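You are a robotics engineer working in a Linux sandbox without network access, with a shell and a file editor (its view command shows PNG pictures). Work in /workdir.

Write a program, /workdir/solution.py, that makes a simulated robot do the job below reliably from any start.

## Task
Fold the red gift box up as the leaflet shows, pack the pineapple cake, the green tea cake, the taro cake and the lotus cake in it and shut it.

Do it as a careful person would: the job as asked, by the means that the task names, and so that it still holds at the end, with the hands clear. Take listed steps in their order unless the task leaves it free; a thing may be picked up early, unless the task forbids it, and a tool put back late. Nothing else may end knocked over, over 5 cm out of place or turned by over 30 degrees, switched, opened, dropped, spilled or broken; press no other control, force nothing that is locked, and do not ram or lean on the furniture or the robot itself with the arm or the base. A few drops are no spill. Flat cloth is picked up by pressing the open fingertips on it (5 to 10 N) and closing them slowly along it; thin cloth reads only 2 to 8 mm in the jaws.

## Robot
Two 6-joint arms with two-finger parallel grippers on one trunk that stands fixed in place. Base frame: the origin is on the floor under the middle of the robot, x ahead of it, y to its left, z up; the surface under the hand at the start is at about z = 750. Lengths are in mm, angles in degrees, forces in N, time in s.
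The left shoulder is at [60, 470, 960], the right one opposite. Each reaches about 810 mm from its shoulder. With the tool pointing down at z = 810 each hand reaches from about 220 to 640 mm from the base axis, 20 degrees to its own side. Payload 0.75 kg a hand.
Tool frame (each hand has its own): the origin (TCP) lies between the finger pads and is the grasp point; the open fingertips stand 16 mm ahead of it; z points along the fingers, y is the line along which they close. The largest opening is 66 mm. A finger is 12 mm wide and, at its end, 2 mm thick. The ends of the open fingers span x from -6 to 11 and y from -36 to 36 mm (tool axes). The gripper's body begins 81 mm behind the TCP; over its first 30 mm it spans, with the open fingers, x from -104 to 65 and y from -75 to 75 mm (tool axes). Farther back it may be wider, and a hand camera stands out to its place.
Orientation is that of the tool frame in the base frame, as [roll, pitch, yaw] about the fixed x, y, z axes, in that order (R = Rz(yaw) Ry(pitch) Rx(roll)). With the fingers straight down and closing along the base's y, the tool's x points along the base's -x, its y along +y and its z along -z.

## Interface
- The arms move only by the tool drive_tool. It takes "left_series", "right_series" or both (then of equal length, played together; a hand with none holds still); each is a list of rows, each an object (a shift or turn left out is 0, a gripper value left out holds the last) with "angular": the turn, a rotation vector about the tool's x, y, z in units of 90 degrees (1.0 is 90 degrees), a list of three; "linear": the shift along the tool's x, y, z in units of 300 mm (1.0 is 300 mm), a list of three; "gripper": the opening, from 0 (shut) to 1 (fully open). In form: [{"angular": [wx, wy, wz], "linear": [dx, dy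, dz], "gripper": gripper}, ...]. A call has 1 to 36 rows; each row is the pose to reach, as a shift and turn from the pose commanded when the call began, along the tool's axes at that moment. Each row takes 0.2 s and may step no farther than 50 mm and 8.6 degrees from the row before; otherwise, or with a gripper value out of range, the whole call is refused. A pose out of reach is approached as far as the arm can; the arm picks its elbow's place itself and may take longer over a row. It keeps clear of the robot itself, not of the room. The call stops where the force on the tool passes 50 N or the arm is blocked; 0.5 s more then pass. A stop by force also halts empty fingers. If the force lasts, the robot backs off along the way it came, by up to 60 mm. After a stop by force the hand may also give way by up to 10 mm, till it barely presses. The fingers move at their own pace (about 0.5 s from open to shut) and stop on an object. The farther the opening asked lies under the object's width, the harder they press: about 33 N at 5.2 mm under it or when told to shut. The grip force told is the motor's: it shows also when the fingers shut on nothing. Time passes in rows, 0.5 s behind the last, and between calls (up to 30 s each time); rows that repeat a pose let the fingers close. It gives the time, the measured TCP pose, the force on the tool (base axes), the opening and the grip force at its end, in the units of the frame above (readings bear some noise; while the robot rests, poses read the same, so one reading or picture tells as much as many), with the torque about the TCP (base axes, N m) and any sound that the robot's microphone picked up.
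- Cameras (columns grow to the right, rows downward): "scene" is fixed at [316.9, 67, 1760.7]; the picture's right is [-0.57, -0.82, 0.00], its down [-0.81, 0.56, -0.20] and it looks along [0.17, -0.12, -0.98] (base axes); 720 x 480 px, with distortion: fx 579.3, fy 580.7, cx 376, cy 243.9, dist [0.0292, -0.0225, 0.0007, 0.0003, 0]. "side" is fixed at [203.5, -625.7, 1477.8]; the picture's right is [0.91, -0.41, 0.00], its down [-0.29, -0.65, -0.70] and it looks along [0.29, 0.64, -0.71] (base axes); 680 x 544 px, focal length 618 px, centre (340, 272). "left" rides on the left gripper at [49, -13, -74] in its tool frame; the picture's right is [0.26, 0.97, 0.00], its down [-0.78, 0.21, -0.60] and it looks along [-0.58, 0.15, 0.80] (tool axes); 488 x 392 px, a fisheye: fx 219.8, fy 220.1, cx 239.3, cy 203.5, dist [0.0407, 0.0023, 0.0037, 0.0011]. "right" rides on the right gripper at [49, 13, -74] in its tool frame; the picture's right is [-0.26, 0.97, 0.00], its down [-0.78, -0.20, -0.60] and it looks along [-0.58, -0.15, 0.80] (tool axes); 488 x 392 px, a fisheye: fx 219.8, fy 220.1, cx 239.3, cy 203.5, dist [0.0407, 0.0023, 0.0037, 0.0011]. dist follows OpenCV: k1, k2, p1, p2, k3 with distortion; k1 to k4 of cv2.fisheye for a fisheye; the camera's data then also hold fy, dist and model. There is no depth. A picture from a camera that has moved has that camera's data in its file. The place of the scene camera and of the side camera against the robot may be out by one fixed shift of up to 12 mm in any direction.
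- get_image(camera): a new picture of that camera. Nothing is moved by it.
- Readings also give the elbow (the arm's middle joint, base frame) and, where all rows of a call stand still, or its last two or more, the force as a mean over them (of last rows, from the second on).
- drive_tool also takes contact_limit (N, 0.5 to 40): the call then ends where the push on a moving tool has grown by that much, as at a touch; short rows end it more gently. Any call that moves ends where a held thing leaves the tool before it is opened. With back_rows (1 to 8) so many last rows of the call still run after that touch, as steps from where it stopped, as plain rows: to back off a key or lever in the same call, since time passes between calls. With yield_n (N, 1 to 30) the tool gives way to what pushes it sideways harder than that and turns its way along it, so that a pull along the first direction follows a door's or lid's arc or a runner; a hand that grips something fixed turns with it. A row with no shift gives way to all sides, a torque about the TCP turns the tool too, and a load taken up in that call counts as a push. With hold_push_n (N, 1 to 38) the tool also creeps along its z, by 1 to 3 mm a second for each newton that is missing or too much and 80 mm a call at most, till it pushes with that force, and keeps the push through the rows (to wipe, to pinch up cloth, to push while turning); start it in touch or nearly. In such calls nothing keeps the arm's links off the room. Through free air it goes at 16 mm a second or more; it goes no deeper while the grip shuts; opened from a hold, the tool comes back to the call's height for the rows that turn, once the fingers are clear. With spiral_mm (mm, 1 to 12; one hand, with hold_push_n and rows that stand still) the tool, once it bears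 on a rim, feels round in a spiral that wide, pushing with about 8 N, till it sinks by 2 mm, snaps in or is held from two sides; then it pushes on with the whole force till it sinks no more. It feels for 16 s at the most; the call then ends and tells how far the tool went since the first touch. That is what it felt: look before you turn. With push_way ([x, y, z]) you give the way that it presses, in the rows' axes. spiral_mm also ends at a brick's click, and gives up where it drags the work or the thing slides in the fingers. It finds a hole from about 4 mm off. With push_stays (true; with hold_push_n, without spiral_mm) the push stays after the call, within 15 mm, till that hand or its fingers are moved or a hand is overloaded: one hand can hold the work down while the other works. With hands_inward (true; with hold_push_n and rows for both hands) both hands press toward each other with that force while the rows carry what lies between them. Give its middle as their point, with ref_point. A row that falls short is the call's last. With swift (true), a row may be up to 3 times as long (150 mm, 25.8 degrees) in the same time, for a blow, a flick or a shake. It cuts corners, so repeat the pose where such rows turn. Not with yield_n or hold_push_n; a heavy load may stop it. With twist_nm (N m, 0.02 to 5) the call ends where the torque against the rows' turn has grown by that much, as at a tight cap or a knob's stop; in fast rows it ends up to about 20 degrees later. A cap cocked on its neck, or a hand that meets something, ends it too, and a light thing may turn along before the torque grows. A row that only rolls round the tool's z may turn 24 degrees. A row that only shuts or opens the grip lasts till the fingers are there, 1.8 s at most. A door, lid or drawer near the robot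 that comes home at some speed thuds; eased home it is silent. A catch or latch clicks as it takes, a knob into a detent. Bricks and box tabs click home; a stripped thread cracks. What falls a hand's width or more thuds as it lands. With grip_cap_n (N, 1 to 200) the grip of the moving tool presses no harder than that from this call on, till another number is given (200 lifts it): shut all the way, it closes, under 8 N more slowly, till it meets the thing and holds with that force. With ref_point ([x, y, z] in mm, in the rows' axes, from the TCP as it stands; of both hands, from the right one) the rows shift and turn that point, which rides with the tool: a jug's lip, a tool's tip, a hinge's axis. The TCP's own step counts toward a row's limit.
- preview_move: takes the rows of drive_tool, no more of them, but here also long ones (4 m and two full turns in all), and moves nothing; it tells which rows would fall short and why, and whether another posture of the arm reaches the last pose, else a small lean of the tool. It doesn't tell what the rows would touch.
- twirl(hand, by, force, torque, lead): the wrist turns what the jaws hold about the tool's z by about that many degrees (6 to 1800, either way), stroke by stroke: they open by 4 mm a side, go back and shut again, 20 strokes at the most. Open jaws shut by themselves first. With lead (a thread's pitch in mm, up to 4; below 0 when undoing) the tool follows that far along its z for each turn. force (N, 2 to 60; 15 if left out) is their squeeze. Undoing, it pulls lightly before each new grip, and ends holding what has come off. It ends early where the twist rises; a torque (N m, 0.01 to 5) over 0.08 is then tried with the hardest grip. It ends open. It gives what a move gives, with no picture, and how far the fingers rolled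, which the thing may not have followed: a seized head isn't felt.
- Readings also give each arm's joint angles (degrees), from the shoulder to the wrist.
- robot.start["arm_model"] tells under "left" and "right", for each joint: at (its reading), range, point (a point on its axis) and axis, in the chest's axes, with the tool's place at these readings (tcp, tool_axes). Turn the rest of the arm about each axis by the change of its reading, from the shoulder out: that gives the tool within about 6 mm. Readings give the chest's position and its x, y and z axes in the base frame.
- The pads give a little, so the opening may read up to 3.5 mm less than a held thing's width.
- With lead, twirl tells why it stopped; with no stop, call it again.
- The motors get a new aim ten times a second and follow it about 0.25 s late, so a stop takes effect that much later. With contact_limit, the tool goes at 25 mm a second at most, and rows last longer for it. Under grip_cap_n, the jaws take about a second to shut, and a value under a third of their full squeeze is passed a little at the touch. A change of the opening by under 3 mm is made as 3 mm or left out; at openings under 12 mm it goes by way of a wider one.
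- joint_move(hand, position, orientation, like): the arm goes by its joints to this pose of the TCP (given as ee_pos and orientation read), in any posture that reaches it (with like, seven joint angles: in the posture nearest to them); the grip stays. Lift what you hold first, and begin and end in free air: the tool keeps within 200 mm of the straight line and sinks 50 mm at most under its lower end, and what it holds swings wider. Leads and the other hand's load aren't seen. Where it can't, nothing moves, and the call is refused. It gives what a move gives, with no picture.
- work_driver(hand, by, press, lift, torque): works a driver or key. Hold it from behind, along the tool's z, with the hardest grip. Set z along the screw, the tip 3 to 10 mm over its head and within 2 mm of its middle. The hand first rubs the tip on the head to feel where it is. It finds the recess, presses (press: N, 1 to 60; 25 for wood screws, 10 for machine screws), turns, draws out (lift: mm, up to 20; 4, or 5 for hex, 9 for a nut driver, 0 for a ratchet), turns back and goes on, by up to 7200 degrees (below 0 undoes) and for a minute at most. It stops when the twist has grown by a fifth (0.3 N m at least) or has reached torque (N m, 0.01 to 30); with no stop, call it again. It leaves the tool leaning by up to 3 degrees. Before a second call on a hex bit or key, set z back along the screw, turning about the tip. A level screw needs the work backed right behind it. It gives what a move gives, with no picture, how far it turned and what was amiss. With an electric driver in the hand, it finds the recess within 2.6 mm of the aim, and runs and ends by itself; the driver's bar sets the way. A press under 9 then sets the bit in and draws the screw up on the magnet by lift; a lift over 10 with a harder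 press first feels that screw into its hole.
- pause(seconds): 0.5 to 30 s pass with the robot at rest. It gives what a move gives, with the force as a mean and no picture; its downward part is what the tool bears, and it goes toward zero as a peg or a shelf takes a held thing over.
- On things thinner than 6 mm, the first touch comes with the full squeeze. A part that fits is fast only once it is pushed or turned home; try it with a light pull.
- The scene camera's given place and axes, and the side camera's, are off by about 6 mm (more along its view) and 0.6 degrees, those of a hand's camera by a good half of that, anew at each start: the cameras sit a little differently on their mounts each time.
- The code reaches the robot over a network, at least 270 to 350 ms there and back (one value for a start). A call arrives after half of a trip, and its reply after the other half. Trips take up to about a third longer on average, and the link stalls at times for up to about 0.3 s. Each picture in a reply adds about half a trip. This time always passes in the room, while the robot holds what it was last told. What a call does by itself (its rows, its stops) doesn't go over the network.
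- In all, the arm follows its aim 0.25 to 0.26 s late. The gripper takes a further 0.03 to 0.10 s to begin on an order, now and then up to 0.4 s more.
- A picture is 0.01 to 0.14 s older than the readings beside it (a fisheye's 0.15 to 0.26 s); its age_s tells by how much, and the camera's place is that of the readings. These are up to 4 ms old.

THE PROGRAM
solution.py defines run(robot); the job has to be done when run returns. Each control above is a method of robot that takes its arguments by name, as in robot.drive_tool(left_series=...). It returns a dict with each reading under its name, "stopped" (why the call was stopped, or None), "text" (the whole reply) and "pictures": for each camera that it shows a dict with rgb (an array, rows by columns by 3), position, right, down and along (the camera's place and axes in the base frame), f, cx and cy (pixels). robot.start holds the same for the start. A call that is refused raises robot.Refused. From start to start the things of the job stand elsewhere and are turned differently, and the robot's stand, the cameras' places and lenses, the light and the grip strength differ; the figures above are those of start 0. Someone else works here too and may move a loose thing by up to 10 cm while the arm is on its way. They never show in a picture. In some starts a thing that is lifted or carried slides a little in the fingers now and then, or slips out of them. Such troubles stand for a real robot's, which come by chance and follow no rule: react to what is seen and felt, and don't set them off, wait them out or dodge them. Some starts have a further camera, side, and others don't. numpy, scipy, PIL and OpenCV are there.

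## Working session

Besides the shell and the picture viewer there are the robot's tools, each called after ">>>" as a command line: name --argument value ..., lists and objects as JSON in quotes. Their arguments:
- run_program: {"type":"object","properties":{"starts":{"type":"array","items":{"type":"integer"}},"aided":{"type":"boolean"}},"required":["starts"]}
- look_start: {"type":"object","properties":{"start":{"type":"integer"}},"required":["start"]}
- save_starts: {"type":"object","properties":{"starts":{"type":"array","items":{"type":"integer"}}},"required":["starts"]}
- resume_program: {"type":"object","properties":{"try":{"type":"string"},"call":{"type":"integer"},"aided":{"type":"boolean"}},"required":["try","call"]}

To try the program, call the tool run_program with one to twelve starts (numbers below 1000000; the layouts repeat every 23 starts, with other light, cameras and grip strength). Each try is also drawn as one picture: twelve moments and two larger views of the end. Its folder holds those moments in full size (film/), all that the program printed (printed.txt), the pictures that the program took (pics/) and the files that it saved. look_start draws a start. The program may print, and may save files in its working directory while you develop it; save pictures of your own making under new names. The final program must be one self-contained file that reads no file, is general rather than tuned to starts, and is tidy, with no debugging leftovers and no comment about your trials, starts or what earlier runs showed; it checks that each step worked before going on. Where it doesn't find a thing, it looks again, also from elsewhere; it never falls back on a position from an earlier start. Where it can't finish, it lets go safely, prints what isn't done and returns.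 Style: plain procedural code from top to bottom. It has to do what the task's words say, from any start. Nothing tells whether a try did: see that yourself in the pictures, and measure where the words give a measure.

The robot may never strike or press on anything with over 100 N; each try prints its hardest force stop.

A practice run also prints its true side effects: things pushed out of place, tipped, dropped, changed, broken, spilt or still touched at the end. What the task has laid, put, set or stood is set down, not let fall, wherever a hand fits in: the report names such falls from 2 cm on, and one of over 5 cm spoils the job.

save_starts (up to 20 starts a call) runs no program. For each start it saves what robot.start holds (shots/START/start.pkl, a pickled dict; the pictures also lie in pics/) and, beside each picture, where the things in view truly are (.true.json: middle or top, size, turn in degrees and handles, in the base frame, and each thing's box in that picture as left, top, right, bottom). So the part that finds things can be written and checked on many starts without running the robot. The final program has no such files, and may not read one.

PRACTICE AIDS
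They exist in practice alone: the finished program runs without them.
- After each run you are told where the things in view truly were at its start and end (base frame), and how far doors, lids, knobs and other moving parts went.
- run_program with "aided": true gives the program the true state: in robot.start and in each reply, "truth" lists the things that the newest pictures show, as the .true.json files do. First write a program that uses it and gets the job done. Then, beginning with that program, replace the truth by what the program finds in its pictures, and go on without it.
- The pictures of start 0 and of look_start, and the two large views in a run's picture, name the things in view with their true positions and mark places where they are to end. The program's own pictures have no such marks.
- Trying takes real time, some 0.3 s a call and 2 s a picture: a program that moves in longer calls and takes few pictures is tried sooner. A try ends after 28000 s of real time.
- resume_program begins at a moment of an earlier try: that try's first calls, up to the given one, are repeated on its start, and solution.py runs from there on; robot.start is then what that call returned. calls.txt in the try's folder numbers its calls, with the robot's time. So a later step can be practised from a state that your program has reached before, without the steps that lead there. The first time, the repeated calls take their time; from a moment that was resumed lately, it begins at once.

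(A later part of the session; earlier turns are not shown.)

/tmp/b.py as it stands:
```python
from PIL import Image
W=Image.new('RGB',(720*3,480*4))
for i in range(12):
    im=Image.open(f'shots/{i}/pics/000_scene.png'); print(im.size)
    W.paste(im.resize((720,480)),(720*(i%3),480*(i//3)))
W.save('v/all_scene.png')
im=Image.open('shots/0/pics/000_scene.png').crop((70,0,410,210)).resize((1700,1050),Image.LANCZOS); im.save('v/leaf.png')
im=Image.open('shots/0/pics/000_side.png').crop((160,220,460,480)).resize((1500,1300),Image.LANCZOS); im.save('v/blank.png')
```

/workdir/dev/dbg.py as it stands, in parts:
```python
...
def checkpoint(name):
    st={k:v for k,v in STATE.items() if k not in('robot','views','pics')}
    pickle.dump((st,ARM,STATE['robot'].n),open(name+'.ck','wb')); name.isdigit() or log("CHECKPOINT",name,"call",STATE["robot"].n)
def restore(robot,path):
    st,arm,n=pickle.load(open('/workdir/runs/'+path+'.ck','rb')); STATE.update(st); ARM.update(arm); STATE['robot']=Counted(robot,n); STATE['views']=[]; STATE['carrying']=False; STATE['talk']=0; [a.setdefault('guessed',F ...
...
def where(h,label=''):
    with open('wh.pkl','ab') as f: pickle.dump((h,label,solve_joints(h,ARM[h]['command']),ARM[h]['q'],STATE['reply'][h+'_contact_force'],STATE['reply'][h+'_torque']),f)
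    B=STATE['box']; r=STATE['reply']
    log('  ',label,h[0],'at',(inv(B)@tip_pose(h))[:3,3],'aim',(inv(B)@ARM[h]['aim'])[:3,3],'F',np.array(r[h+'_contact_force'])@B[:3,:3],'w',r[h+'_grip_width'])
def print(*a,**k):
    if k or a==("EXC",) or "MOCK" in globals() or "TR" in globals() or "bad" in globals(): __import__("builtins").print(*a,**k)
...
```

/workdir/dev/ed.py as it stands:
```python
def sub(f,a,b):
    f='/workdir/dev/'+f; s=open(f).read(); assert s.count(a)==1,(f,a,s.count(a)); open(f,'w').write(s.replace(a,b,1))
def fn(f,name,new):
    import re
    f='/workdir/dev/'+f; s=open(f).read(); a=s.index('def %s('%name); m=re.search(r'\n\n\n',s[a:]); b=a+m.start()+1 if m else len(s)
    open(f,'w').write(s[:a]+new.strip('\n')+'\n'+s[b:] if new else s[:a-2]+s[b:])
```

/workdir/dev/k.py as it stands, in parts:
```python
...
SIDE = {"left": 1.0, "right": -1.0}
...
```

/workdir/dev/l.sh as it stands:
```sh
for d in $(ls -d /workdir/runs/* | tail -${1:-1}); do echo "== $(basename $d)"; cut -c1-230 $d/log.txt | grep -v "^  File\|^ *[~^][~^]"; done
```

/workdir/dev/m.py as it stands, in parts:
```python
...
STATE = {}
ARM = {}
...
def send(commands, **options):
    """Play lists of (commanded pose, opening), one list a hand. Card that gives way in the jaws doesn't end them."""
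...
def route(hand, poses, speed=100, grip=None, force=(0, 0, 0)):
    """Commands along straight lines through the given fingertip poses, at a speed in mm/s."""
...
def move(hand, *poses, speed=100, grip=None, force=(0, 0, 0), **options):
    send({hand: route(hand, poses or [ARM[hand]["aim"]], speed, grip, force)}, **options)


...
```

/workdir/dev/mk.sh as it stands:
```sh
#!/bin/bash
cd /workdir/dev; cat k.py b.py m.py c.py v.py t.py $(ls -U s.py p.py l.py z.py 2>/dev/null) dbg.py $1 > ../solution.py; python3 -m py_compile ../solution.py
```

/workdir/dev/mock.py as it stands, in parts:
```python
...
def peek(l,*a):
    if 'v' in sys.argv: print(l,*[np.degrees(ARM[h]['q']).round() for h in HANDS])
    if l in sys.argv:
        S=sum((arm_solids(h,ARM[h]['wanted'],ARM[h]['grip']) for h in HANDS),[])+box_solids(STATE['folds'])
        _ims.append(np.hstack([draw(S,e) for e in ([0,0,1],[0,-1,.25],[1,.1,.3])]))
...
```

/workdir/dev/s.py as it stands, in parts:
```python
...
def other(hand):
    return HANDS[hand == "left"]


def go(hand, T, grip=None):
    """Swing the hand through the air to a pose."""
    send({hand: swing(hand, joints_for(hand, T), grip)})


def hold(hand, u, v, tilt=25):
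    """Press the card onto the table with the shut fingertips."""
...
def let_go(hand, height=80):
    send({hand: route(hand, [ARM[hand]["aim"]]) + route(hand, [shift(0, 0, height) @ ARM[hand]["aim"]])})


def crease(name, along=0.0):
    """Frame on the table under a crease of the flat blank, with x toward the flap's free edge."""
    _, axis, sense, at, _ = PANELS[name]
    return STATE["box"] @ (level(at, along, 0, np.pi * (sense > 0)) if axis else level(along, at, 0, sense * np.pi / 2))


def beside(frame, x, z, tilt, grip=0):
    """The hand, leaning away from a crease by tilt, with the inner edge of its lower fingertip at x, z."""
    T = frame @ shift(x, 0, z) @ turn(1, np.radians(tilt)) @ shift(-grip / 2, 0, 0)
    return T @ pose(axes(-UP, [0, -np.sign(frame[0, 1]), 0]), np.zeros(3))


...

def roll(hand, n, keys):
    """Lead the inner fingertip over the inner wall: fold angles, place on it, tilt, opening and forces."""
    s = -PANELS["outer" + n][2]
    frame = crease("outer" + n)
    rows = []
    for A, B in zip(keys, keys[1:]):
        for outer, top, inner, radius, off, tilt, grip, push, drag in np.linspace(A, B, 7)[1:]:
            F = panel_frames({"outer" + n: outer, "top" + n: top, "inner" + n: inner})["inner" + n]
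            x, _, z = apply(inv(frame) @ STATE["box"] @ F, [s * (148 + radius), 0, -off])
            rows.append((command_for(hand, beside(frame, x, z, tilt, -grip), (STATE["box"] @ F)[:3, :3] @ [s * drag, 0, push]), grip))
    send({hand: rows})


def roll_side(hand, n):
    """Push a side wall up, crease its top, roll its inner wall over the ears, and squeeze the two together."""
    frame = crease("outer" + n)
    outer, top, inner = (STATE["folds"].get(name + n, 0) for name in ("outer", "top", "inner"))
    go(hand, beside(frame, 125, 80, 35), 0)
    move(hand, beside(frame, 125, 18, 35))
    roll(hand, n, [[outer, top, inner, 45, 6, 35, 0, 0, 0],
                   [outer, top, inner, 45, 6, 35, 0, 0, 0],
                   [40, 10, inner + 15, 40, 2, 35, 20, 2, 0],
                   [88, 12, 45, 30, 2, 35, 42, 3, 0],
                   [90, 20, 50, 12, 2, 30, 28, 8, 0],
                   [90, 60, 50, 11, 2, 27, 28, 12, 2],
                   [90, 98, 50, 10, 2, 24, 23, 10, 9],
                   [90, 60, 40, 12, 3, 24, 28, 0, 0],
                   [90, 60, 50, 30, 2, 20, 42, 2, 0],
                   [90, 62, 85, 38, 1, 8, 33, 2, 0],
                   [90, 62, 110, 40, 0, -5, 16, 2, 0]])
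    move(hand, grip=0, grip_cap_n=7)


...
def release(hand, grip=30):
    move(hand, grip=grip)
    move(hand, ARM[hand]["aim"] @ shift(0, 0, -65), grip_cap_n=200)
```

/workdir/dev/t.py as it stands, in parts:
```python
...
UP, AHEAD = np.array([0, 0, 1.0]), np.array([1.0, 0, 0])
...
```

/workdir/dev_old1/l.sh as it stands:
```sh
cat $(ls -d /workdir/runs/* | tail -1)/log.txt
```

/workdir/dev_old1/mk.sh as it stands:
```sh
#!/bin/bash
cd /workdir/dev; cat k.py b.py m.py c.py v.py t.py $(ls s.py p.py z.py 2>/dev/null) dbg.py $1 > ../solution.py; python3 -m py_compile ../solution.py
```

>>> resume_program --try "067_start13" --call 297 --aided true

```text
start 13: the program ran to its end; ended at 655 s after 37 calls; force stops 0; side effects: gift box left back ear is still touched; gift box right inner is still touched; picture: runs/068_start13/film.png
truly, at the start (base frame, mm): red gift box middle [399.0, -41.0, 743.0], turned 28.0 degrees; pineapple cake middle [561.0, 215.0, 753.0], turned -177.0 degrees; red gift box inside top [397.0, -38.0, 745.0], turned 28.0 degrees; green tea cake middle [367.0, 319.0, 753.0], turned -52.0 degrees; taro cake middle [366.0, -259.0, 753.0], turned -147.0 degrees; lotus cake middle [503.0, -405.0, 753.0], turned -41.0 degrees; red gift box left front ear middle [340.0, -161.0, 743.0], turned to -0.0 degrees (shut 90.0, open 0.0); red gift box front wall middle [436.0, -112.0, 743.0], turned to 0.0 degrees (shut 90.0, open 0.0); red gift box left outer wall middle [297.0, -94.0, 743.0], turned to -0.0 degrees (shut 90.0, open 0.0); red gift box lid middle [326.0, 100.0, 743.0], turned to -0.0 degrees (shut 90.0, open 0.0); red gift box tuck flap middle [291.0, 167.0, 743.0], turned to -0.0 degrees (shut 90.0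, open 0.0); red gift box left wall top middle [271.0, -108.0, 743.0], turned to 0.0 degrees (shut 90.0, open 0.0); red gift box left inner wall middle [245.0, -122.0, 743.0], turned to 0.0 degrees (shut 90.0, open 0.0); red gift box right lid wing middle [410.0, 146.0, 743.0], turned to 0.0 degrees (shut 90.0, open 0.0); red gift box back wall middle [362.0, 30.0, 743.0], turned to -0.0 degrees (shut 90.0, open 0.0); red gift box left lid wing middle [240.0, 57.0, 743.0], turned to 0.0 degrees (shut 90.0, open 0.0)
truly, at the end (base frame, mm): red gift box middle [409.0, 2.0, 743.0], turned 88.0 degrees; pineapple cake middle [338.0, 441.0, 753.0], turned -177.0 degrees; red gift box inside top [405.0, 2.0, 745.0], turned 88.0 degrees; green tea cake middle [367.0, 319.0, 753.0], turned -52.0 degrees; taro cake middle [345.0, -301.0, 753.0], turned -147.0 degrees; lotus cake middle [503.0, -405.0, 753.0], turned -41.0 degrees; red gift box right inner wall middle [411.0, 78.0, 776.0], turned to 119.6 degrees (shut 90.0, open 0.0); red gift box right outer wall middle [411.0, 90.0, 770.0], turned to 90.1 degrees (shut 90.0, open 0.0); red gift box left back ear middle [377.0, -81.0, 768.0], turned to 92.2 degrees (shut 90.0, open 0.0); red gift box right wall top middle [411.0, 87.0, 799.0], turned to 45.5 degrees (shut 90.0, open 0.0); red gift box right back ear middle [382.0, 88.0, 768.0], turned to 89.6 degrees (shut 90.0, open 0.0); red gift box right front ear middle [446.0, 86.0, 772.0], turned to 89.6 degrees (shut 90.0, open 0.0); red gift box left outer wall middle [406.0, -113.0, 744.0], turned to 0.9 degrees (shut 90.0, open 0.0); red gift box left front ear middle [442.0, -89.0, 772.0], turned to 78.3 degrees (shut 90.0, open 0.0); red gift box left wall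 top middle [405.0, -143.0, 744.0], turned to 0.0 degrees (shut 90.0, open 0.0); red gift box left lid wing middle [318.0, -92.0, 835.0], turned to 1.2 degrees (shut 90.0, open 0.0)
truly, parts that move: red gift box left front ear turns from 90 (shut) to 0 (open) degrees: -0 at the start, -0 to 88.5 on the way, 78.3 at the end; red gift box front wall turns from 90 (shut) to 0 (open) degrees: 0 at the start, 0 to 88.4 on the way, 81.1 at the end; red gift box left outer wall turns from 90 (shut) to 0 (open) degrees: -0 at the start, -0 to 1.5 on the way, 0.9 at the end; red gift box lid turns from 90 (shut) to 0 (open) degrees: -0 at the start, -45 to -0 on the way, -45 at the end; red gift box tuck flap turns from 90 (shut) to 0 (open) degrees: -0 at the start, -1.4 to -0 on the way, -1.4 at the end; red gift box left wall top turns from 90 (shut) to 0 (open) degrees: 0 at the start, 0 to 0 on the way, 0 at the end; red gift box left inner wall turns from 90 (shut) to 0 (open) degrees: 0 at the start, 0 to 0 on the way, -0 at the end; red gift box right lid wing turns from 90 (shut) to 0 (open) degrees: 0 at the start, 0 to 1.2 on the way, 1.2 at the end
```

```bash
cd /workdir/dev; ./l.sh 1 | sed 's/aim \[[^]]*\]//; s/| box.*//' | cut -c1-170
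```

```text
== 068_start13
    l at [209.7   3.9  85.3]  F [1.7 3.9 1.3] w 0.0
#0 t: back=92 bear-=91 fear-=78 front=81 inner+=13 top+=4 
    l at [213.1   0.3  80. ]  F [1.3 3.7 1.2] w 0.0
#1 t:  
    l at [212.8   1.1  17.5]  F [1.2 2.8 2.6] w 0.0
#2 t: outer+=2 
    l at [194.5   0.6  11. ]  F [3.6 4.1 3.1] w 0.0
#3 t: inner+=15 outer+=-0 
    l at [149.6   0.8  76.1]  F [ 1.3 -0.4 -3.3] w 19.6
#4 t: fear+=79 inner+=29 outer+=38 top+=16 
    l at [80.8  2.2 70.9]  F [2.7 2.9 4.6] w 42.2
#5 t: bear+=89 fear+=88 inner+=37 outer+=85 top+=22 
    l at [85.4  3.4 60.7]  F [3.4 2.3 6.3] w 28.1
#6 t: fear+=86 inner+=61 outer+=79 top+=25 
    l at [79.5  3.1 61. ]  F [ 5.5  9.7 23.3] w 27.2
#7 t: fear+=88 outer+=86 top+=21 
    l at [76.6  3.2 59.8]  F [ 5.8 12.  31. ] w 23.4
#8 t: fear+=90 outer+=90 
    l at [77.5  3.2 60.6]  F [-3.3 -0.9 -1.3] w 28.7
#9 t: inner+=57 
    l at [74.1 -0.6 46.6]  F [4.1 3.  6.5] w 42.9
#10 t: inner+=77 top+=28 
    l at [72.2 -2.6 34.5]  F [ 3.2  4.5 11.3] w 31.7
#11 t: bear+=108 fear+=94 inner+=103 top+=33 
    l at [79.  -2.8 28.1]  F [1.4 2.2 7. ] w 18.6
#12 t: bear+=90 fear+=90 inner+=125 top+=36 
    l at [79.7 -2.8 27.4]  F [3.3 1.8 7.5] w 17.7
#13 t: top+=39 
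CHECKPOINT sq call 325
    l at [80.5 -2.4 25.7]  F [ 2.   1.  12.1] w 16.7
#14 down: inner+=123 top+=45 
    l at [81.9 -1.6 21.4]  F [2.9 1.7 9.6] w 12.9
#15 14: top+=51 
    l at [81.8  1.8 16.9]  F [ 1.8  2.1 -0.5] w 26.4
#16 open: inner+=120 top+=46 
CHECKPOINT end call 334
```

```bash
cd /workdir/dev
python3 - <<'E'
from ed import *
sub('s.py','def roll(hand, n, keys):','def roll(hand, n, along, keys):')
sub('s.py','''    frame = crease("outer" + n)
    rows = []''','''    frame = crease("outer" + n, along)
    rows = []''')
fn('s.py','roll_side','''def raise_side(hand, n):
    """Push a side wall up, and keep it there with one finger behind it and the other on its top."""
    frame = crease("outer" + n, 20)
    outer, top, inner = (STATE["folds"].get(name + n, 0) for name in ("outer", "top", "inner"))
    go(hand, beside(frame, 125, 80, 35), 0)
    move(hand, beside(frame, 125, 18, 35))
    roll(hand, n, 20, [[outer, top, inner, 45, 6, 35, 0, 0, 0],
                       [outer, top, inner, 45, 6, 35, 0, 0, 0],
                       [40, 10, inner + 15, 40, 2, 42, 25, 2, 0],
                       [88, 15, 45, 30, 2, 52, 50, 3, 0]])
    move(hand, beside(frame, 1.5, 34, 56, 26), grip=26, speed=30, force=-8 * UP - 3 * frame[:3, 0])


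def roll_in(hand, n):
    """From across the box, sweep the inner wall down over the ears."""
    go(hand, beside(crease("outer" + n, -15), -40, 125, -25), 0)
    roll(hand, n, -15, [[90, 30, 30, 40, 15, -25, 0, 0, 0],
                        [90, 40, 45, 40, 2, -25, 0, 2, 0],
                        [90, 45, 75, 40, 2, -30, 0, 5, 0],
                        [90, 50, 100, 40, 2, -35, 0, 7, 0],
                        [90, 62, 118, 40, 2, -38, 0, 10, 0]])
''')
E
cat > e19.py <<'E'
def main(robot):
    restore(robot,'066_start13/284')
    hand,n,far='left','+','-'
    hold(other(hand), -32 * SIDE[hand], 0)
    raise_side(hand,n); where(hand); peek('up',('left','right','scene'))
    STATE['folds'].update({'outer+':90,'top+':50,'inner+':60})
    let_go(other(hand)); where(hand); peek('free',('right','scene'))
    checkpoint('up')
    STATE['talk']=6; STATE['cams']=('right','scene',)
    roll_in(other(hand), n)
    STATE['talk']=0
    checkpoint('in')
    for f in (16,24,32,38):
        move(hand,force=-f*UP-6*crease('outer+')[:3,0]); where(hand); peek('down',('left','right','scene'))
        if STATE['heard']: break
E
./mk.sh e19.py; python3 mock.py down 2>&1 | grep -v "^  *[lr] at" | tail
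```

```text
mock ok
```

View /workdir/v/mock.png

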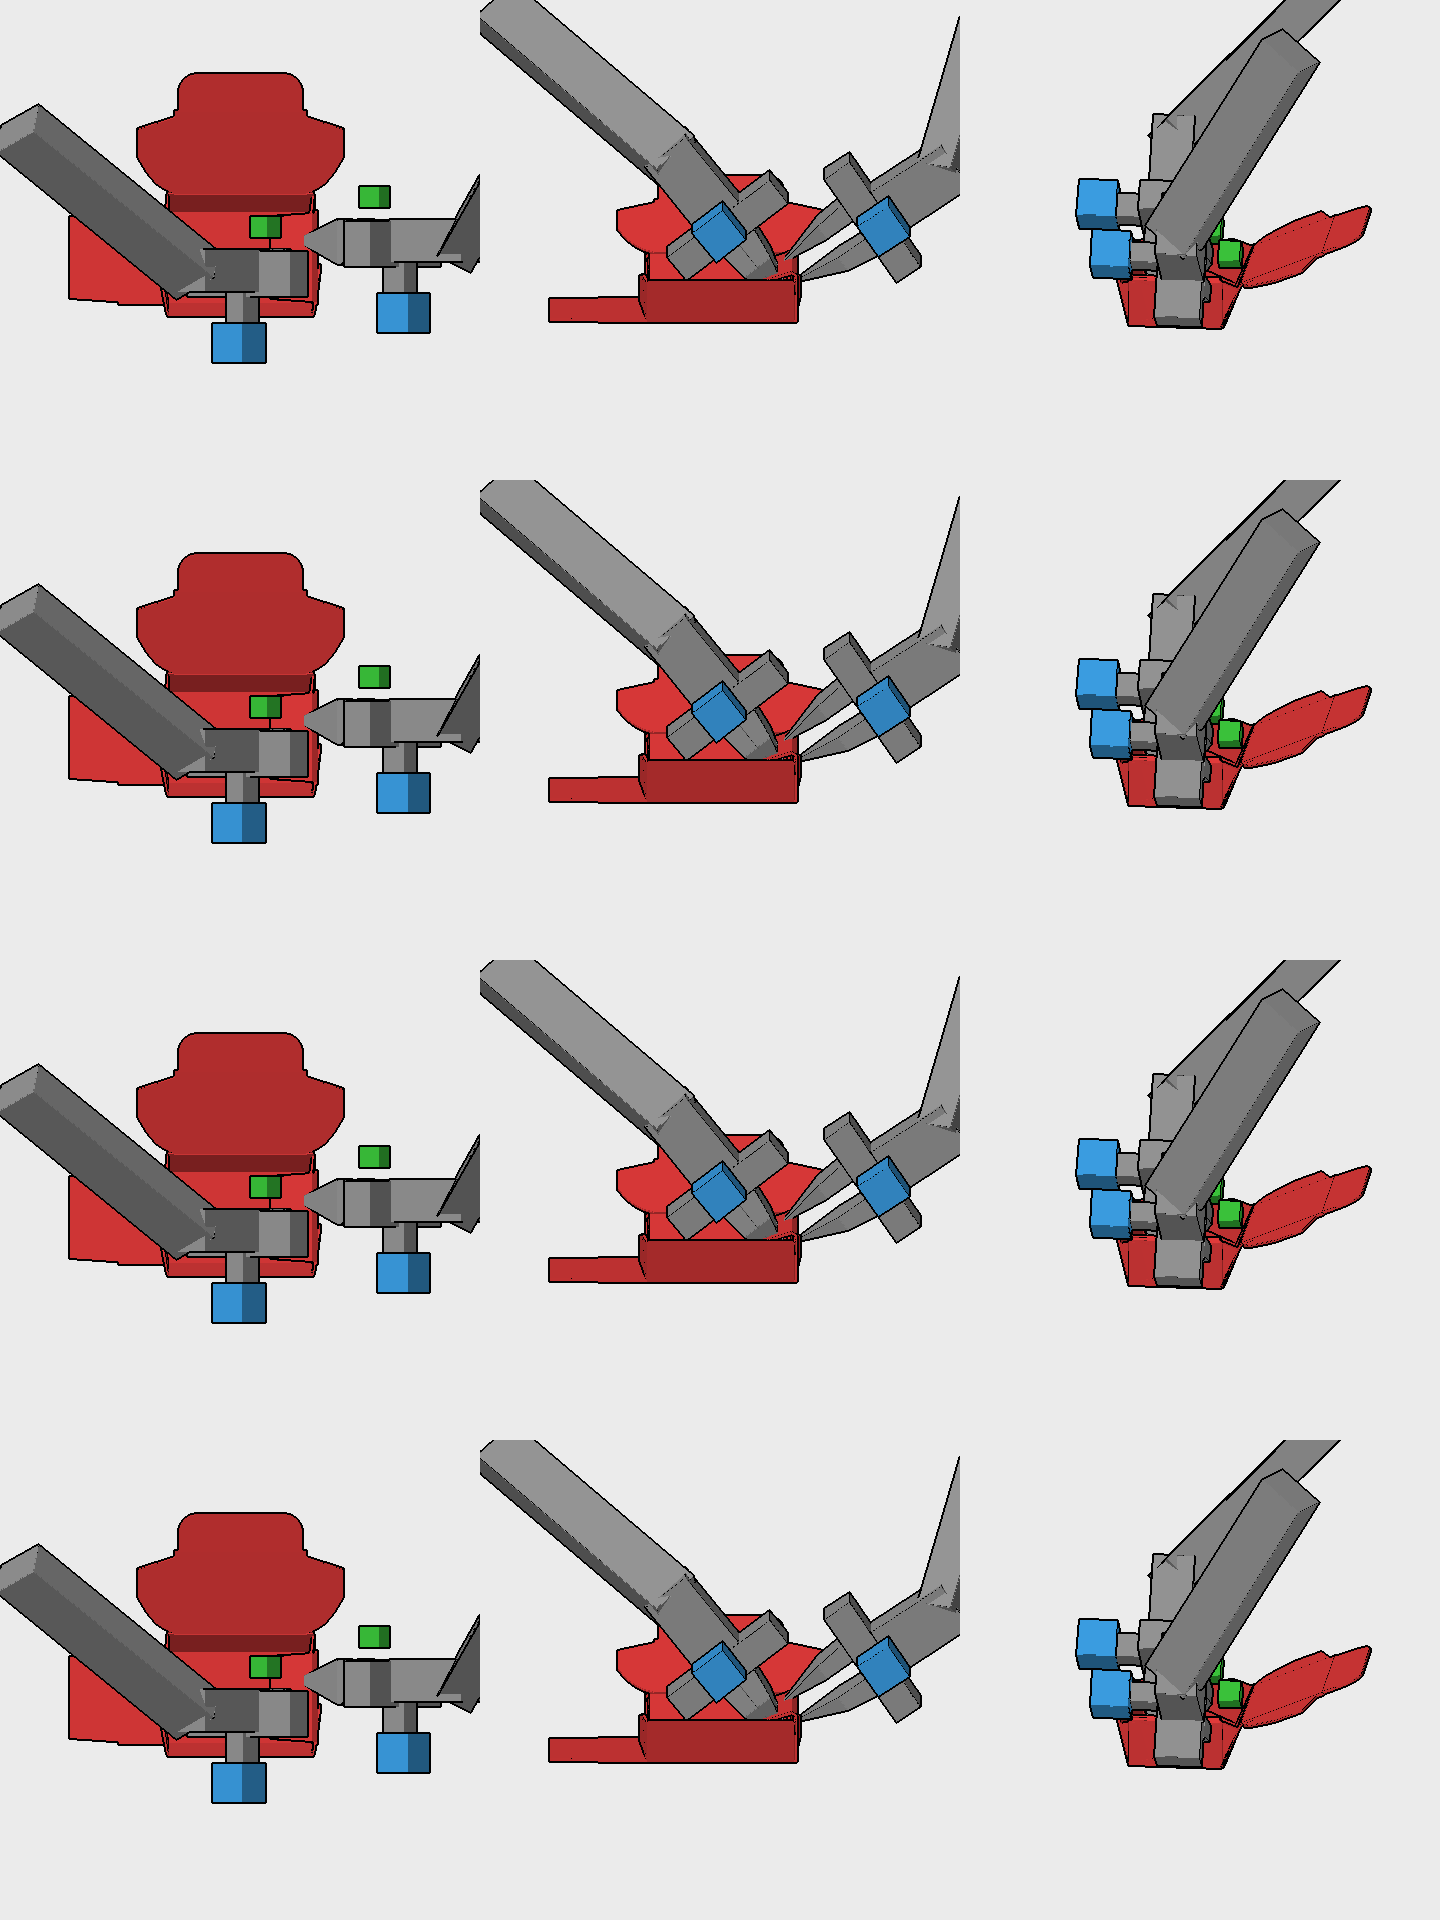

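>>> resume_program --try "066_start13" --call 284 --aided true

```text
start 13: the program ran to its end; ended at 639 s after 43 calls; force stops 0; side effects: gift box right side is still touched; gift box right inner is still touched; gift box does not stay where it was left; picture: runs/069_start13/film.png
truly, at the start (base frame, mm): red gift box middle [399.0, -41.0, 743.0], turned 28.0 degrees; pineapple cake middle [561.0, 215.0, 753.0], turned -177.0 degrees; red gift box inside top [397.0, -38.0, 745.0], turned 28.0 degrees; green tea cake middle [367.0, 319.0, 753.0], turned -52.0 degrees; taro cake middle [366.0, -259.0, 753.0], turned -147.0 degrees; lotus cake middle [503.0, -405.0, 753.0], turned -41.0 degrees; red gift box left front ear middle [340.0, -161.0, 743.0], turned to -0.0 degrees (shut 90.0, open 0.0); red gift box front wall middle [436.0, -112.0, 743.0], turned to 0.0 degrees (shut 90.0, open 0.0); red gift box left outer wall middle [297.0, -94.0, 743.0], turned to -0.0 degrees (shut 90.0, open 0.0); red gift box lid middle [326.0, 100.0, 743.0], turned to -0.0 degrees (shut 90.0, open 0.0); red gift box tuck flap middle [291.0, 167.0, 743.0], turned to -0.0 degrees (shut 90.0, open 0.0); red gift box left wall top middle [271.0, -108.0, 743.0], turned to 0.0 degrees (shut 90.0, open 0.0); red gift box left inner wall middle [245.0, -122.0, 743.0], turned to 0.0 degrees (shut 90.0, open 0.0); red gift box right lid wing middle [410.0, 146.0, 743.0], turned to 0.0 degrees (shut 90.0, open 0.0); red gift box back wall middle [362.0, 30.0, 743.0], turned to -0.0 degrees (shut 90.0, open 0.0); red gift box left lid wing middle [240.0, 57.0, 743.0], turned to 0.0 degrees (shut 90.0, open 0.0)
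truly, at the end (base frame, mm): red gift box middle [421.0, 20.0, 778.0], turned 93.0 degrees; pineapple cake middle [338.0, 441.0, 753.0], turned -177.0 degrees; red gift box inside top [416.0, 20.0, 780.0], turned 93.0 degrees; green tea cake middle [367.0, 319.0, 753.0], turned -52.0 degrees; taro cake middle [345.0, -301.0, 753.0], turned -147.0 degrees; lotus cake middle [503.0, -405.0, 753.0], turned -41.0 degrees; red gift box right back ear middle [376.0, 109.0, 773.0], turned to 89.1 degrees (shut 90.0, open 0.0); red gift box right outer wall middle [416.0, 112.0, 767.0], turned to 89.2 degrees (shut 90.0, open 0.0); red gift box right wall top middle [416.0, 122.0, 795.0], turned to 33.2 degrees (shut 90.0, open 0.0); red gift box right inner wall middle [417.0, 99.0, 786.0], turned to 109.3 degrees (shut 90.0, open 0.0); red gift box front wall middle [481.0, 33.0, 801.0], turned to 73.5 degrees (shut 90.0, open 0.0); red gift box back wall middle [357.0, 27.0, 801.0], turned to 69.9 degrees (shut 90.0, open 0.0); red gift box right lid wing middle [295.0, 131.0, 806.0], turned to 1.2 degrees (shut 90.0, open 0.0); red gift box lid middle [300.0, 43.0, 844.0], turned to -44.7 degrees (shut 90.0, open 0.0); red gift box left front ear middle [463.0, -48.0, 843.0], turned to 78.2 degrees (shut 90.0, open 0.0); red gift box left back ear middle [383.0, -49.0, 842.0], turned to 83.9 degrees (shut 90.0, open 0.0)
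truly, parts that move: red gift box left front ear turns from 90 (shut) to 0 (open) degrees: -0 at the start, -0 to 78.3 on the way, 78.2 at the end; red gift box front wall turns from 90 (shut) to 0 (open) degrees: 0 at the start, 0 to 74.3 on the way, 73.5 at the end; red gift box left outer wall turns from 90 (shut) to 0 (open) degrees: -0 at the start, -0 to -0 on the way, 0 at the end; red gift box lid turns from 90 (shut) to 0 (open) degrees: -0 at the start, -45 to -0 on the way, -44.7 at the end; red gift box tuck flap turns from 90 (shut) to 0 (open) degrees: -0 at the start, -0 to -0 on the way, -0 at the end; red gift box left wall top turns from 90 (shut) to 0 (open) degrees: 0 at the start, 0 to 0 on the way, 0 at the end; red gift box left inner wall turns from 90 (shut) to 0 (open) degrees: 0 at the start, 0 to 0 on the way, 0 at the end; red gift box right lid wing turns from 90 (shut) to 0 (open) degrees: 0 at the start, 0 to 1.2 on the way, 1.2 at the end
```

```bash
cd /workdir/dev; ./l.sh 1 | cut -c1-170
```

```text
== 069_start13
    l at [78.8 22.5 48.1] aim [82.5 20.  44.8] F [ 0.6  0.3 11.7] w 29.1
#0 up: back=68 bear+=102 bear-=84 fear+=101 fear-=78 front=73 inner+=41 outer+=92 top+=50 | box 410 3 743 88 t0
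    l at [80.5 22.6 46.4] aim [82.5 20.  44.8] F [ 2.6  0.3 11.9] w 28.5
#1 free: top+=56 | box 410 3 743 88 t0
CHECKPOINT up call 296
    r at [ 48.1 -15.  126.1] aim [ 48.3 -15.  125. ] F [-7.7  6.3 -0.9] w 0.0
#2 t: lid=-45 | box 410 3 743 89 t0
    r at [ 42.7 -14.6  65.2] aim [ 78.8 -15.   17.8] F [ 0.8 -1.4  1.4] w 0.0
#3 t: fear+=99 | box 410 3 743 89 t0
    r at [ 47.7 -12.4  41.2] aim [ 78.8 -15.   17.8] F [-0.3 -1.   4.7] w 0.0
#4 t: bear+=98 fear+=97 inner+=75 top+=44 | box 410 3 743 89 t0
    r at [ 61.6 -13.   35.9] aim [ 78.8 -15.   17.8] F [-22.   11.3  18.1] w 0.0
#5 t: bear+=89 fear+=89 inner+=106 outer+=89 top+=32 | box 411 4 753 89 t7
    r at [ 87.  -18.2  43.8] aim [ 78.8 -15.   17.8] F [-25.5   8.4  21.4] w 0.0
#6 t: inner+=110 top+=28 | box 419 20 782 92 t26
CHECKPOINT in call 311
    l at [98.1 18.6 33.2] aim [82.5 20.  44.8] F [11.7  1.4 13.6] w 29.3
#7 down:  | box 419 20 782 92 t26
    l at [97.7 17.8 32.8] aim [82.5 20.  44.8] F [ 9.5  0.8 18.6] w 29.1
#8 down: top+=29 | box 420 20 781 92 t26
    l at [97.9 17.8 31.8] aim [82.5 20.  44.8] F [ 8.7 -0.3 24.8] w 28.7
#9 down: back=69 top+=32 | box 420 20 780 92 t25
    l at [97.3 17.6 31. ] aim [82.5 20.  44.8] F [ 5.3 -2.3 27. ] w 28.7
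#10 down:  | box 421 20 778 93 t24
CHECKPOINT end call 327
```

```bash
cd /workdir/dev; for r in 066_start10 066_start13 056_start6 056_start9; do echo $r; grep "^look" ../runs/$r/log.txt | python3 -c "
import sys,re
for k in ('front','back'):
    pass
L=list(sys.stdin)
for k in ('front','back'): print(k,[ (re.findall(k+r'=(-?\d+)',l) or ['-'])[0] for l in L][:18])
" | tr -d "',"; done; grep -h "front\|back" ../runs/023_start21/log.txt | cut -c1-200 | head -20; grep -h " at " ../runs/023_start21/log.txt | head
```

```text
066_start10
front [- - 28 83 83 83 83 81 76 76 89 89 91 91 91 91 91 92]
back [- - - - - 78 78 79 66 66 92 92 91 90 91 91 91 90]
066_start13
front [- - - - - - 6 31 82 83 83 82 81 76 76 94 78 79]
back [- - - - - - - - - - 79 75 79 67 67 42 74 74]
056_start6
front [- - 24 86 86 87 85 82 78 79 90 90 91 92 92 92 94 94]
back [- - - - - 79 77 79 67 67 92 91 91 90 90 90 88 88]
056_start9
front [- - 3 28 85 85 85 84 81 75 75 84 84 85]
back [- - - - - - 79 78 79 64 63 75 76 76]
#0 top: front=52 | box 380 -24 748 -3 t0
look 0.85 (0s) box [380.  -27.3 746.4] -3.5 moved [4.1 1.5 1.1] front=23
#1 look: front=23 | box 379 -25 748 -3 t0
#2 a59: front=56 | box 382 -24 748 -2 t0
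#3 a106: front=103 | box 382 -24 748 -2 t0
#4 a154: fear+=-27 fear-=-27 front=147 | box 382 -24 748 -2 t0
#5 end: fear+=-77 fear-=-77 front=161 | box 383 -23 748 -2 t0
look 0.84 (0s) box [383.5 -26.4 746.4] -2.6 moved [3.5 1.1 0.9] fear+=-39 fear-=-40 front=89
#6 look: fear+=-38 fear-=-38 front=87 | box 383 -24 748 -2 t0
CHECKPOINT front call 137
#7 top: fear+=-38 fear-=-38 front=87 lid=64 tuck=8 | box 383 -27 748 -3 t0
look 0.82 (0s) box [383.6 -29.5 746.4] -3.4 moved [ 0.2 -3.1 -0.8] fear+=-39 fear-=-40 front=89 lid=27
#8 look: fear+=-38 fear-=-38 front=87 lid=27 | box 383 -26 748 -3 t0
#9 a39: back=29 fear+=-38 front=87 lid=25 | box 383 -26 749 -3 t1
#10 a86: back=75 fear+=-38 front=87 lid=-16 | box 383 -28 748 -2 t0
#11 a132: back=130 fear+=-38 front=87 lid=-78 | box 383 -28 748 -3 t0
#12 end: back=159 bear+=-70 fear+=-38 front=87 lid=-98 wing+=5 wing-=5 | box 384 -30 748 -3 t0
look 0.78 (0s) box [383.8 -32.9 746.4] -3.5 moved [ 0.4 -3.4 -0.1] back=79 bear+=-35 bear-=-34 fear+=-39 fear-=-39 front=89 lid=-44
#13 look: back=79 bear+=-33 bear-=-33 fear+=-38 fear-=-38 front=87 lid=-43 | box 383 -30 748 -3 t0
    r at [ 35.8 -72.7  10.9] aim [ 28. -73.  11.] F [-0.4 -6.1 -3.2] w 66.0
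    r at [ 36.5 -52.4  50.6] aim [ 28.  -44.4  56. ] F [ -7.1 -15.9   5.8] w 66.0
    r at [ 31.8 -85.   37.2] aim [ 28.  -79.   38.5] F [-3.9 -7.8  0. ] w 0.0
    r at [ 31.6 -46.5  45.7] aim [ 28.  -44.1  44.1] F [-5.2 -7.1  3.8] w 0.0
    r at [ 33.2 -20.2  28. ] aim [ 28.  -15.7  22.3] F [ -8.1 -14.6  17.7] w 0.0
    r at [ 34.  -13.   17.8] aim [ 28.  -11.2  10.9] F [-4.9 -9.  18.5] w 0.0
    r at [ -2.  -12.2   3.5] aim [  0.  -12.    4.5] F [ 2.   3.1 18.2] w 0.0
    l at [  4.  224.2  10.5] aim [  0. 224.  11.] F [ 0.4  4.8 -4.4] w 66.0
    l at [  6.4 132.7 148.3] aim [  0.  126.6 149.9] F [-5.4  9.6  9.2] w 66.0
    l at [  0.5 141.9  92.8] aim [  0.  140.9  95.6] F [ 0.7  0.5 -8.3] w 1.9
```

```bash
cd /workdir/dev
cat > e19.py <<'E'
def main(robot):
    restore(robot,'067_start13/held')
    hand,n,far='left','+','-'
    raise_side(hand,n); where(hand); peek('up',('left','right','scene'))
    STATE['folds'].update({'outer+':90,'top+':50,'inner+':60})
    release(other(hand)); where(hand); peek('free',('right','scene'))
    checkpoint('up')
    move(hand,force=-14*UP-7*crease('outer+')[:3,0])
    STATE['talk']=6; STATE['cams']=('right','scene',)
    roll_in(other(hand), n)
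    STATE['talk']=0
    checkpoint('in')
    for f in (22,30,38):
        move(hand,force=-f*UP-9*crease('outer+')[:3,0]); where(hand); peek('down',('left','right','scene'))
        if STATE['heard']: break
E
./mk.sh e19.py; python3 mock.py 2>&1 | grep -v "^  *[lr] at" | tail
```

```text
mock ok
```

>>> resume_program --try "067_start13" --call 297 --aided true

```text
start 13: the program ran to its end; ended at 660 s after 44 calls; force stops 0; side effects: gift box right side is still touched; gift box right inner is still touched; gift box is still touched; picture: runs/070_start13/film.png
truly, at the start (base frame, mm): red gift box middle [399.0, -41.0, 743.0], turned 28.0 degrees; pineapple cake middle [561.0, 215.0, 753.0], turned -177.0 degrees; red gift box inside top [397.0, -38.0, 745.0], turned 28.0 degrees; green tea cake middle [367.0, 319.0, 753.0], turned -52.0 degrees; taro cake middle [366.0, -259.0, 753.0], turned -147.0 degrees; lotus cake middle [503.0, -405.0, 753.0], turned -41.0 degrees; red gift box left front ear middle [340.0, -161.0, 743.0], turned to -0.0 degrees (shut 90.0, open 0.0); red gift box front wall middle [436.0, -112.0, 743.0], turned to 0.0 degrees (shut 90.0, open 0.0); red gift box left outer wall middle [297.0, -94.0, 743.0], turned to -0.0 degrees (shut 90.0, open 0.0); red gift box lid middle [326.0, 100.0, 743.0], turned to -0.0 degrees (shut 90.0, open 0.0); red gift box tuck flap middle [291.0, 167.0, 743.0], turned to -0.0 degrees (shut 90.0, open 0.0); red gift box left wall top middle [271.0, -108.0, 743.0], turned to 0.0 degrees (shut 90.0, open 0.0); red gift box left inner wall middle [245.0, -122.0, 743.0], turned to 0.0 degrees (shut 90.0, open 0.0); red gift box right lid wing middle [410.0, 146.0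, 743.0], turned to 0.0 degrees (shut 90.0, open 0.0); red gift box back wall middle [362.0, 30.0, 743.0], turned to -0.0 degrees (shut 90.0, open 0.0); red gift box left lid wing middle [240.0, 57.0, 743.0], turned to 0.0 degrees (shut 90.0, open 0.0)
truly, at the end (base frame, mm): red gift box middle [413.0, 11.0, 772.0], turned 93.0 degrees; pineapple cake middle [338.0, 441.0, 753.0], turned -177.0 degrees; red gift box inside top [409.0, 11.0, 774.0], turned 93.0 degrees; green tea cake middle [367.0, 319.0, 753.0], turned -52.0 degrees; taro cake middle [345.0, -301.0, 753.0], turned -147.0 degrees; lotus cake middle [503.0, -405.0, 753.0], turned -41.0 degrees; red gift box right back ear middle [373.0, 99.0, 771.0], turned to 89.4 degrees (shut 90.0, open 0.0); red gift box right outer wall middle [408.0, 103.0, 768.0], turned to 89.4 degrees (shut 90.0, open 0.0); red gift box right inner wall middle [408.0, 96.0, 774.0], turned to 106.3 degrees (shut 90.0, open 0.0); red gift box right wall top middle [407.0, 110.0, 795.0], turned to 67.6 degrees (shut 90.0, open 0.0); red gift box front wall middle [470.0, 23.0, 797.0], turned to 81.1 degrees (shut 90.0, open 0.0); red gift box back wall middle [354.0, 17.0, 797.0], turned to 81.1 degrees (shut 90.0, open 0.0); red gift box right lid wing middle [301.0, 124.0, 820.0], turned to 1.2 degrees (shut 90.0, open 0.0); red gift box lid middle [307.0, 33.0, 851.0], turned to -45.1 degrees (shut 90.0, open 0.0); red gift box left front ear middle [452.0, -62.0, 829.0], turned to 78.2 degrees (shut 90.0, open 0.0); red gift box left back ear middle [382.0, -64.0, 828.0], turned to 84.0 degrees (shut 90.0, open 0.0)
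truly, parts that move: red gift box left front ear turns from 90 (shut) to 0 (open) degrees: -0 at the start, -0 to 78.3 on the way, 78.2 at the end; red gift box front wall turns from 90 (shut) to 0 (open) degrees: 0 at the start, 0 to 81.1 on the way, 81.1 at the end; red gift box left outer wall turns from 90 (shut) to 0 (open) degrees: -0 at the start, -0 to 1.3 on the way, 0.5 at the end; red gift box lid turns from 90 (shut) to 0 (open) degrees: -0 at the start, -45.1 to -0 on the way, -45.1 at the end; red gift box tuck flap turns from 90 (shut) to 0 (open) degrees: -0 at the start, -0 to -0 on the way, -0 at the end; red gift box left wall top turns from 90 (shut) to 0 (open) degrees: 0 at the start, 0 to 0 on the way, 0 at the end; red gift box left inner wall turns from 90 (shut) to 0 (open) degrees: 0 at the start, 0 to 0 on the way, -0 at the end; red gift box right lid wing turns from 90 (shut) to 0 (open) degrees: 0 at the start, 0 to 1.2 on the way, 1.2 at the end
```

```bash
cd /workdir/dev; ./l.sh 1 | cut -c1-170
```

```text
== 070_start13
    l at [80.9 21.  47.1] aim [82.5 20.  44.8] F [ 1.5 -0.8  9.8] w 28.1
#0 up: bear+=90 bear-=92 fear+=89 fear-=78 inner+=53 outer+=87 top+=50 | box 410 1 743 88 t0
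   ! 305 stopped in row 2 (left hand): the held thing left the tool; the commanded pose is now the measured one
    l at [83.2 21.5 42.8] aim [82.5 20.  44.8] F [-0.   0.2  9.3] w 27.6
#1 free: back=79 bear-=84 inner+=66 outer+=85 top+=60 | box 410 1 743 88 t0
CHECKPOINT up call 309
    r at [ 46.  -14.4 121.5] aim [ 48.3 -15.  125. ] F [-7.9  6.5 -0.8] w 0.0
#2 t: front=79 inner+=62 lid=-45 top+=66 | box 409 1 743 88 t0
    r at [ 49.1 -15.9 122.7] aim [ 48.3 -15.  125. ] F [-1.1  1.7  1.6] w 0.0
#3 t:  | box 409 1 743 88 t0
    r at [ 41.3 -13.8  59.5] aim [ 78.8 -15.   17.8] F [-2.9  2.1  0.7] w 0.0
#4 t:  | box 409 1 743 88 t0
    r at [47.6 -8.4 34. ] aim [ 78.8 -15.   17.8] F [-0.8 -1.3  1.3] w 0.0
#5 t: inner+=61 top+=68 | box 408 1 743 88 t0
    r at [62.2 -8.2 20.9] aim [ 78.8 -15.   17.8] F [-8.   4.   5.2] w 0.0
#6 t: inner+=91 outer+=88 top+=65 | box 408 1 746 88 t2
    r at [ 81.  -17.2  22.6] aim [ 78.8 -15.   17.8] F [-13.    3.1   4.6] w 0.0
#7 t: inner+=108 top+=62 | box 413 9 772 91 t19
CHECKPOINT in call 328
   ! 329 stopped in row 1 (left hand): the held thing left the tool; the commanded pose is now the measured one
    l at [87.7 26.4 28.1] aim [82.5 20.  44.8] F [ 4.1 -3.8  8.9] w 26.6
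#8 down: back=81 front=81 inner+=110 | box 414 10 772 93 t19
    l at [86.5 27.9 25.6] aim [82.5 20.  44.8] F [ 0.4 -4.9 14.2] w 27.7
#9 down: top+=65 | box 414 11 772 93 t19
    l at [86.  29.3 23.9] aim [82.5 20.  44.8] F [-1.7 -7.  18. ] w 28.1
#10 down: inner+=107 top+=67 | box 413 11 772 93 t19
CHECKPOINT end call 341
```

```bash
cd /workdir/dev
python3 - <<'E'
from ed import *
sub('s.py','beside(frame, x, z, tilt, -grip)','beside(frame, x, z, tilt, -grip * np.sign(tilt))')
fn('s.py','roll_in','''def roll_in(hand, n):
    """From across the box, sweep the inner wall down over the ears with one finger, till the other stands on the floor."""
    frame = crease("outer" + n, -15)
    go(hand, beside(frame, -40, 125, -25, 40), 40)
    roll(hand, n, -15, [[90, 50, 30, 36, 15, -25, 40, 0, 0],
                        [90, 60, 45, 36, 2, -25, 40, 1, 0],
                        [90, 62, 75, 36, 2, -28, 40, 3, 0],
                        [90, 62, 100, 36, 2, -28, 40, 6, 0],
                        [90, 62, 118, 36, 2, -28, 40, 9, 8]])
    move(hand, force=9 * frame[:3, 0] - 18 * UP)
''')
sub('s.py','beside(frame, 1.5, 34, 56, 26), grip=26','beside(frame, 1.5, 36, 60, 24), grip=24')
E
./mk.sh e19.py; python3 mock.py 2>&1 | grep -v "^  *[lr] at" | tail
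```

```text
  WARN ['main:1704', 'roll_in:1017', 'roll:997'] {'hands': (9, 'fing-1', 'fing+1', '24/24')}
  WARN ['main:1704', 'roll_in:1022'] {'hands': (9, 'fing-1', 'fing+1', '2/2')}
  WARN ['main:1708'] {'hands': (9, 'fing-1', 'fing+1', '2/2')}
  WARN ['main:1708'] {'hands': (9, 'fing-1', 'fing+1', '2/2')}
  WARN ['main:1708'] {'hands': (9, 'fing-1', 'fing+1', '2/2')}
mock ok
```

>>> resume_program --try "067_start13" --call 297 --aided true

```text
start 13: the program ran to its end; ended at 658 s after 42 calls; force stops 0; side effects: gift box is still touched; gift box right side is still touched; gift box right roll is still touched; gift box right inner is still touched; picture: runs/071_start13/film.png
truly, at the start (base frame, mm): red gift box middle [399.0, -41.0, 743.0], turned 28.0 degrees; pineapple cake middle [561.0, 215.0, 753.0], turned -177.0 degrees; red gift box inside top [397.0, -38.0, 745.0], turned 28.0 degrees; green tea cake middle [367.0, 319.0, 753.0], turned -52.0 degrees; taro cake middle [366.0, -259.0, 753.0], turned -147.0 degrees; lotus cake middle [503.0, -405.0, 753.0], turned -41.0 degrees; red gift box left front ear middle [340.0, -161.0, 743.0], turned to -0.0 degrees (shut 90.0, open 0.0); red gift box front wall middle [436.0, -112.0, 743.0], turned to 0.0 degrees (shut 90.0, open 0.0); red gift box left outer wall middle [297.0, -94.0, 743.0], turned to -0.0 degrees (shut 90.0, open 0.0); red gift box lid middle [326.0, 100.0, 743.0], turned to -0.0 degrees (shut 90.0, open 0.0); red gift box tuck flap middle [291.0, 167.0, 743.0], turned to -0.0 degrees (shut 90.0, open 0.0); red gift box left wall top middle [271.0, -108.0, 743.0], turned to 0.0 degrees (shut 90.0, open 0.0); red gift box left inner wall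 middle [245.0, -122.0, 743.0], turned to 0.0 degrees (shut 90.0, open 0.0); red gift box right lid wing middle [410.0, 146.0, 743.0], turned to 0.0 degrees (shut 90.0, open 0.0); red gift box back wall middle [362.0, 30.0, 743.0], turned to -0.0 degrees (shut 90.0, open 0.0); red gift box left lid wing middle [240.0, 57.0, 743.0], turned to 0.0 degrees (shut 90.0, open 0.0)
truly, at the end (base frame, mm): red gift box middle [411.0, 5.0, 743.0], turned 90.0 degrees; pineapple cake middle [338.0, 441.0, 753.0], turned -177.0 degrees; red gift box inside top [407.0, 5.0, 745.0], turned 90.0 degrees; green tea cake middle [367.0, 319.0, 753.0], turned -52.0 degrees; taro cake middle [345.0, -301.0, 753.0], turned -147.0 degrees; lotus cake middle [503.0, -405.0, 753.0], turned -41.0 degrees; red gift box right wall top middle [411.0, 91.0, 797.0], turned to 71.5 degrees (shut 90.0, open 0.0); red gift box right back ear middle [377.0, 91.0, 771.0], turned to 89.5 degrees (shut 90.0, open 0.0); red gift box right outer wall middle [411.0, 94.0, 770.0], turned to 89.3 degrees (shut 90.0, open 0.0); red gift box right inner wall middle [411.0, 85.0, 772.0], turned to 102.2 degrees (shut 90.0, open 0.0); red gift box front wall middle [468.0, 5.0, 769.0], turned to 81.8 degrees (shut 90.0, open 0.0); red gift box back wall middle [353.0, 6.0, 769.0], turned to 81.8 degrees (shut 90.0, open 0.0); red gift box right lid wing middle [307.0, 102.0, 828.0], turned to 1.2 degrees (shut 90.0, open 0.0); red gift box lid middle [307.0, 6.0, 827.0], turned to -45.0 degrees (shut 90.0, open 0.0); red gift box left front ear middle [445.0, -84.0, 771.0], turned to 78.2 degrees (shut 90.0, open 0.0); red gift box left back ear middle [376.0, -82.0, 771.0], turned to 84.0 degrees (shut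 90.0, open 0.0)
truly, parts that move: red gift box left front ear turns from 90 (shut) to 0 (open) degrees: -0 at the start, -0 to 78.3 on the way, 78.2 at the end; red gift box front wall turns from 90 (shut) to 0 (open) degrees: 0 at the start, 0 to 81.8 on the way, 81.8 at the end; red gift box left outer wall turns from 90 (shut) to 0 (open) degrees: -0 at the start, -0 to 1.3 on the way, 1 at the end; red gift box lid turns from 90 (shut) to 0 (open) degrees: -0 at the start, -45 to -0 on the way, -45 at the end; red gift box tuck flap turns from 90 (shut) to 0 (open) degrees: -0 at the start, -0 to -0 on the way, -0 at the end; red gift box left wall top turns from 90 (shut) to 0 (open) degrees: 0 at the start, 0 to 0 on the way, 0 at the end; red gift box left inner wall turns from 90 (shut) to 0 (open) degrees: 0 at the start, 0 to 0 on the way, -0 at the end; red gift box right lid wing turns from 90 (shut) to 0 (open) degrees: 0 at the start, 0 to 1.2 on the way, 1.2 at the end
```

```bash
cd /workdir/dev; ./l.sh 1 | cut -c1-130
```

```text
== 071_start13
    l at [82.6 20.1 48.4] aim [83.8 20.  46.4] F [ 1.5 -0.6  9.9] w 26.6
#0 up: bear+=90 bear-=92 fear+=89 fear-=78 inner+=32 outer+=87 top+=59 | box 410 1 743 88 t0
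    l at [83.  20.1 48.1] aim [83.8 20.  46.4] F [ 1.5 -1.2 11.4] w 26.0
#1 free: back=76 bear-=84 inner+=30 top+=63 | box 410 1 743 88 t0
CHECKPOINT up call 308
    r at [ 30.2 -14.5 117.5] aim [ 30.2 -15.  116.5] F [-6.7  5.2  0.5] w 40.1
#2 t: front=78 inner+=34 lid=-45 top+=70 | box 410 1 743 88 t0
    r at [ 27.3 -14.3  42.1] aim [ 61.1 -15.   12.4] F [-5.6  5.9  2. ] w 39.9
#3 t:  | box 410 1 743 88 t0
    r at [ 37.1 -14.7  24.5] aim [ 61.1 -15.   12.4] F [-8.6  5.8  2.8] w 39.5
#4 t: inner+=73 top+=63 | box 410 1 743 88 t0
    r at [ 49.  -16.3  18.6] aim [ 61.1 -15.   12.4] F [-18.2   8.4   8.3] w 38.6
#5 t: inner+=100 outer+=89 top+=57 | box 410 2 745 89 t1
    r at [ 58.8 -16.9  16.1] aim [ 61.1 -15.   12.4] F [-18.7   6.1  13.6] w 38.4
#6 t: back=79 inner+=112 | box 412 4 748 90 t3
    r at [ 60.3 -16.8  15.3] aim [ 61.1 -15.   12.4] F [-13.4   2.7  19.9] w 39.3
#7 t: top+=59 | box 412 5 747 90 t2
CHECKPOINT in call 327
    l at [84.6 22.3 41.5] aim [83.8 20.  46.4] F [-0.6 -5.4 14.2] w 27.6
#8 down: back=81 front=81 inner+=109 top+=64 | box 411 5 744 90 t1
    l at [84.1 23.  40.3] aim [83.8 20.  46.4] F [ 0.3 -4.3 20.4] w 28.7
#9 down: inner+=106 top+=68 | box 411 5 743 90 t0
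    l at [83.9 22.9 38.9] aim [83.8 20.  46.4] F [-0.2 -5.9 27.8] w 29.8
#10 down: inner+=102 top+=72 | box 411 5 743 90 t0
CHECKPOINT end call 339
```

```bash
cd /workdir/dev; cat > e20.py <<'E'
def main(robot):
    restore(robot,'071_start13/in')
    hand,n,far='left','+','-'
    out=crease('outer+')[:3,0]
    for push,f in ((9,18),(18,20),(24,22),(22,32),(16,42),(12,50)):
        send({hand:route(hand,[ARM[hand]['aim']],force=-f*UP-push*out),'right':route('right',[ARM['right']['aim']],force=-14*UP+push*out)})
        where(hand); where('right'); peek('down',('left','right','scene'))
        if STATE['heard']: break
E
./mk.sh e20.py
```

```text
(no output)
```

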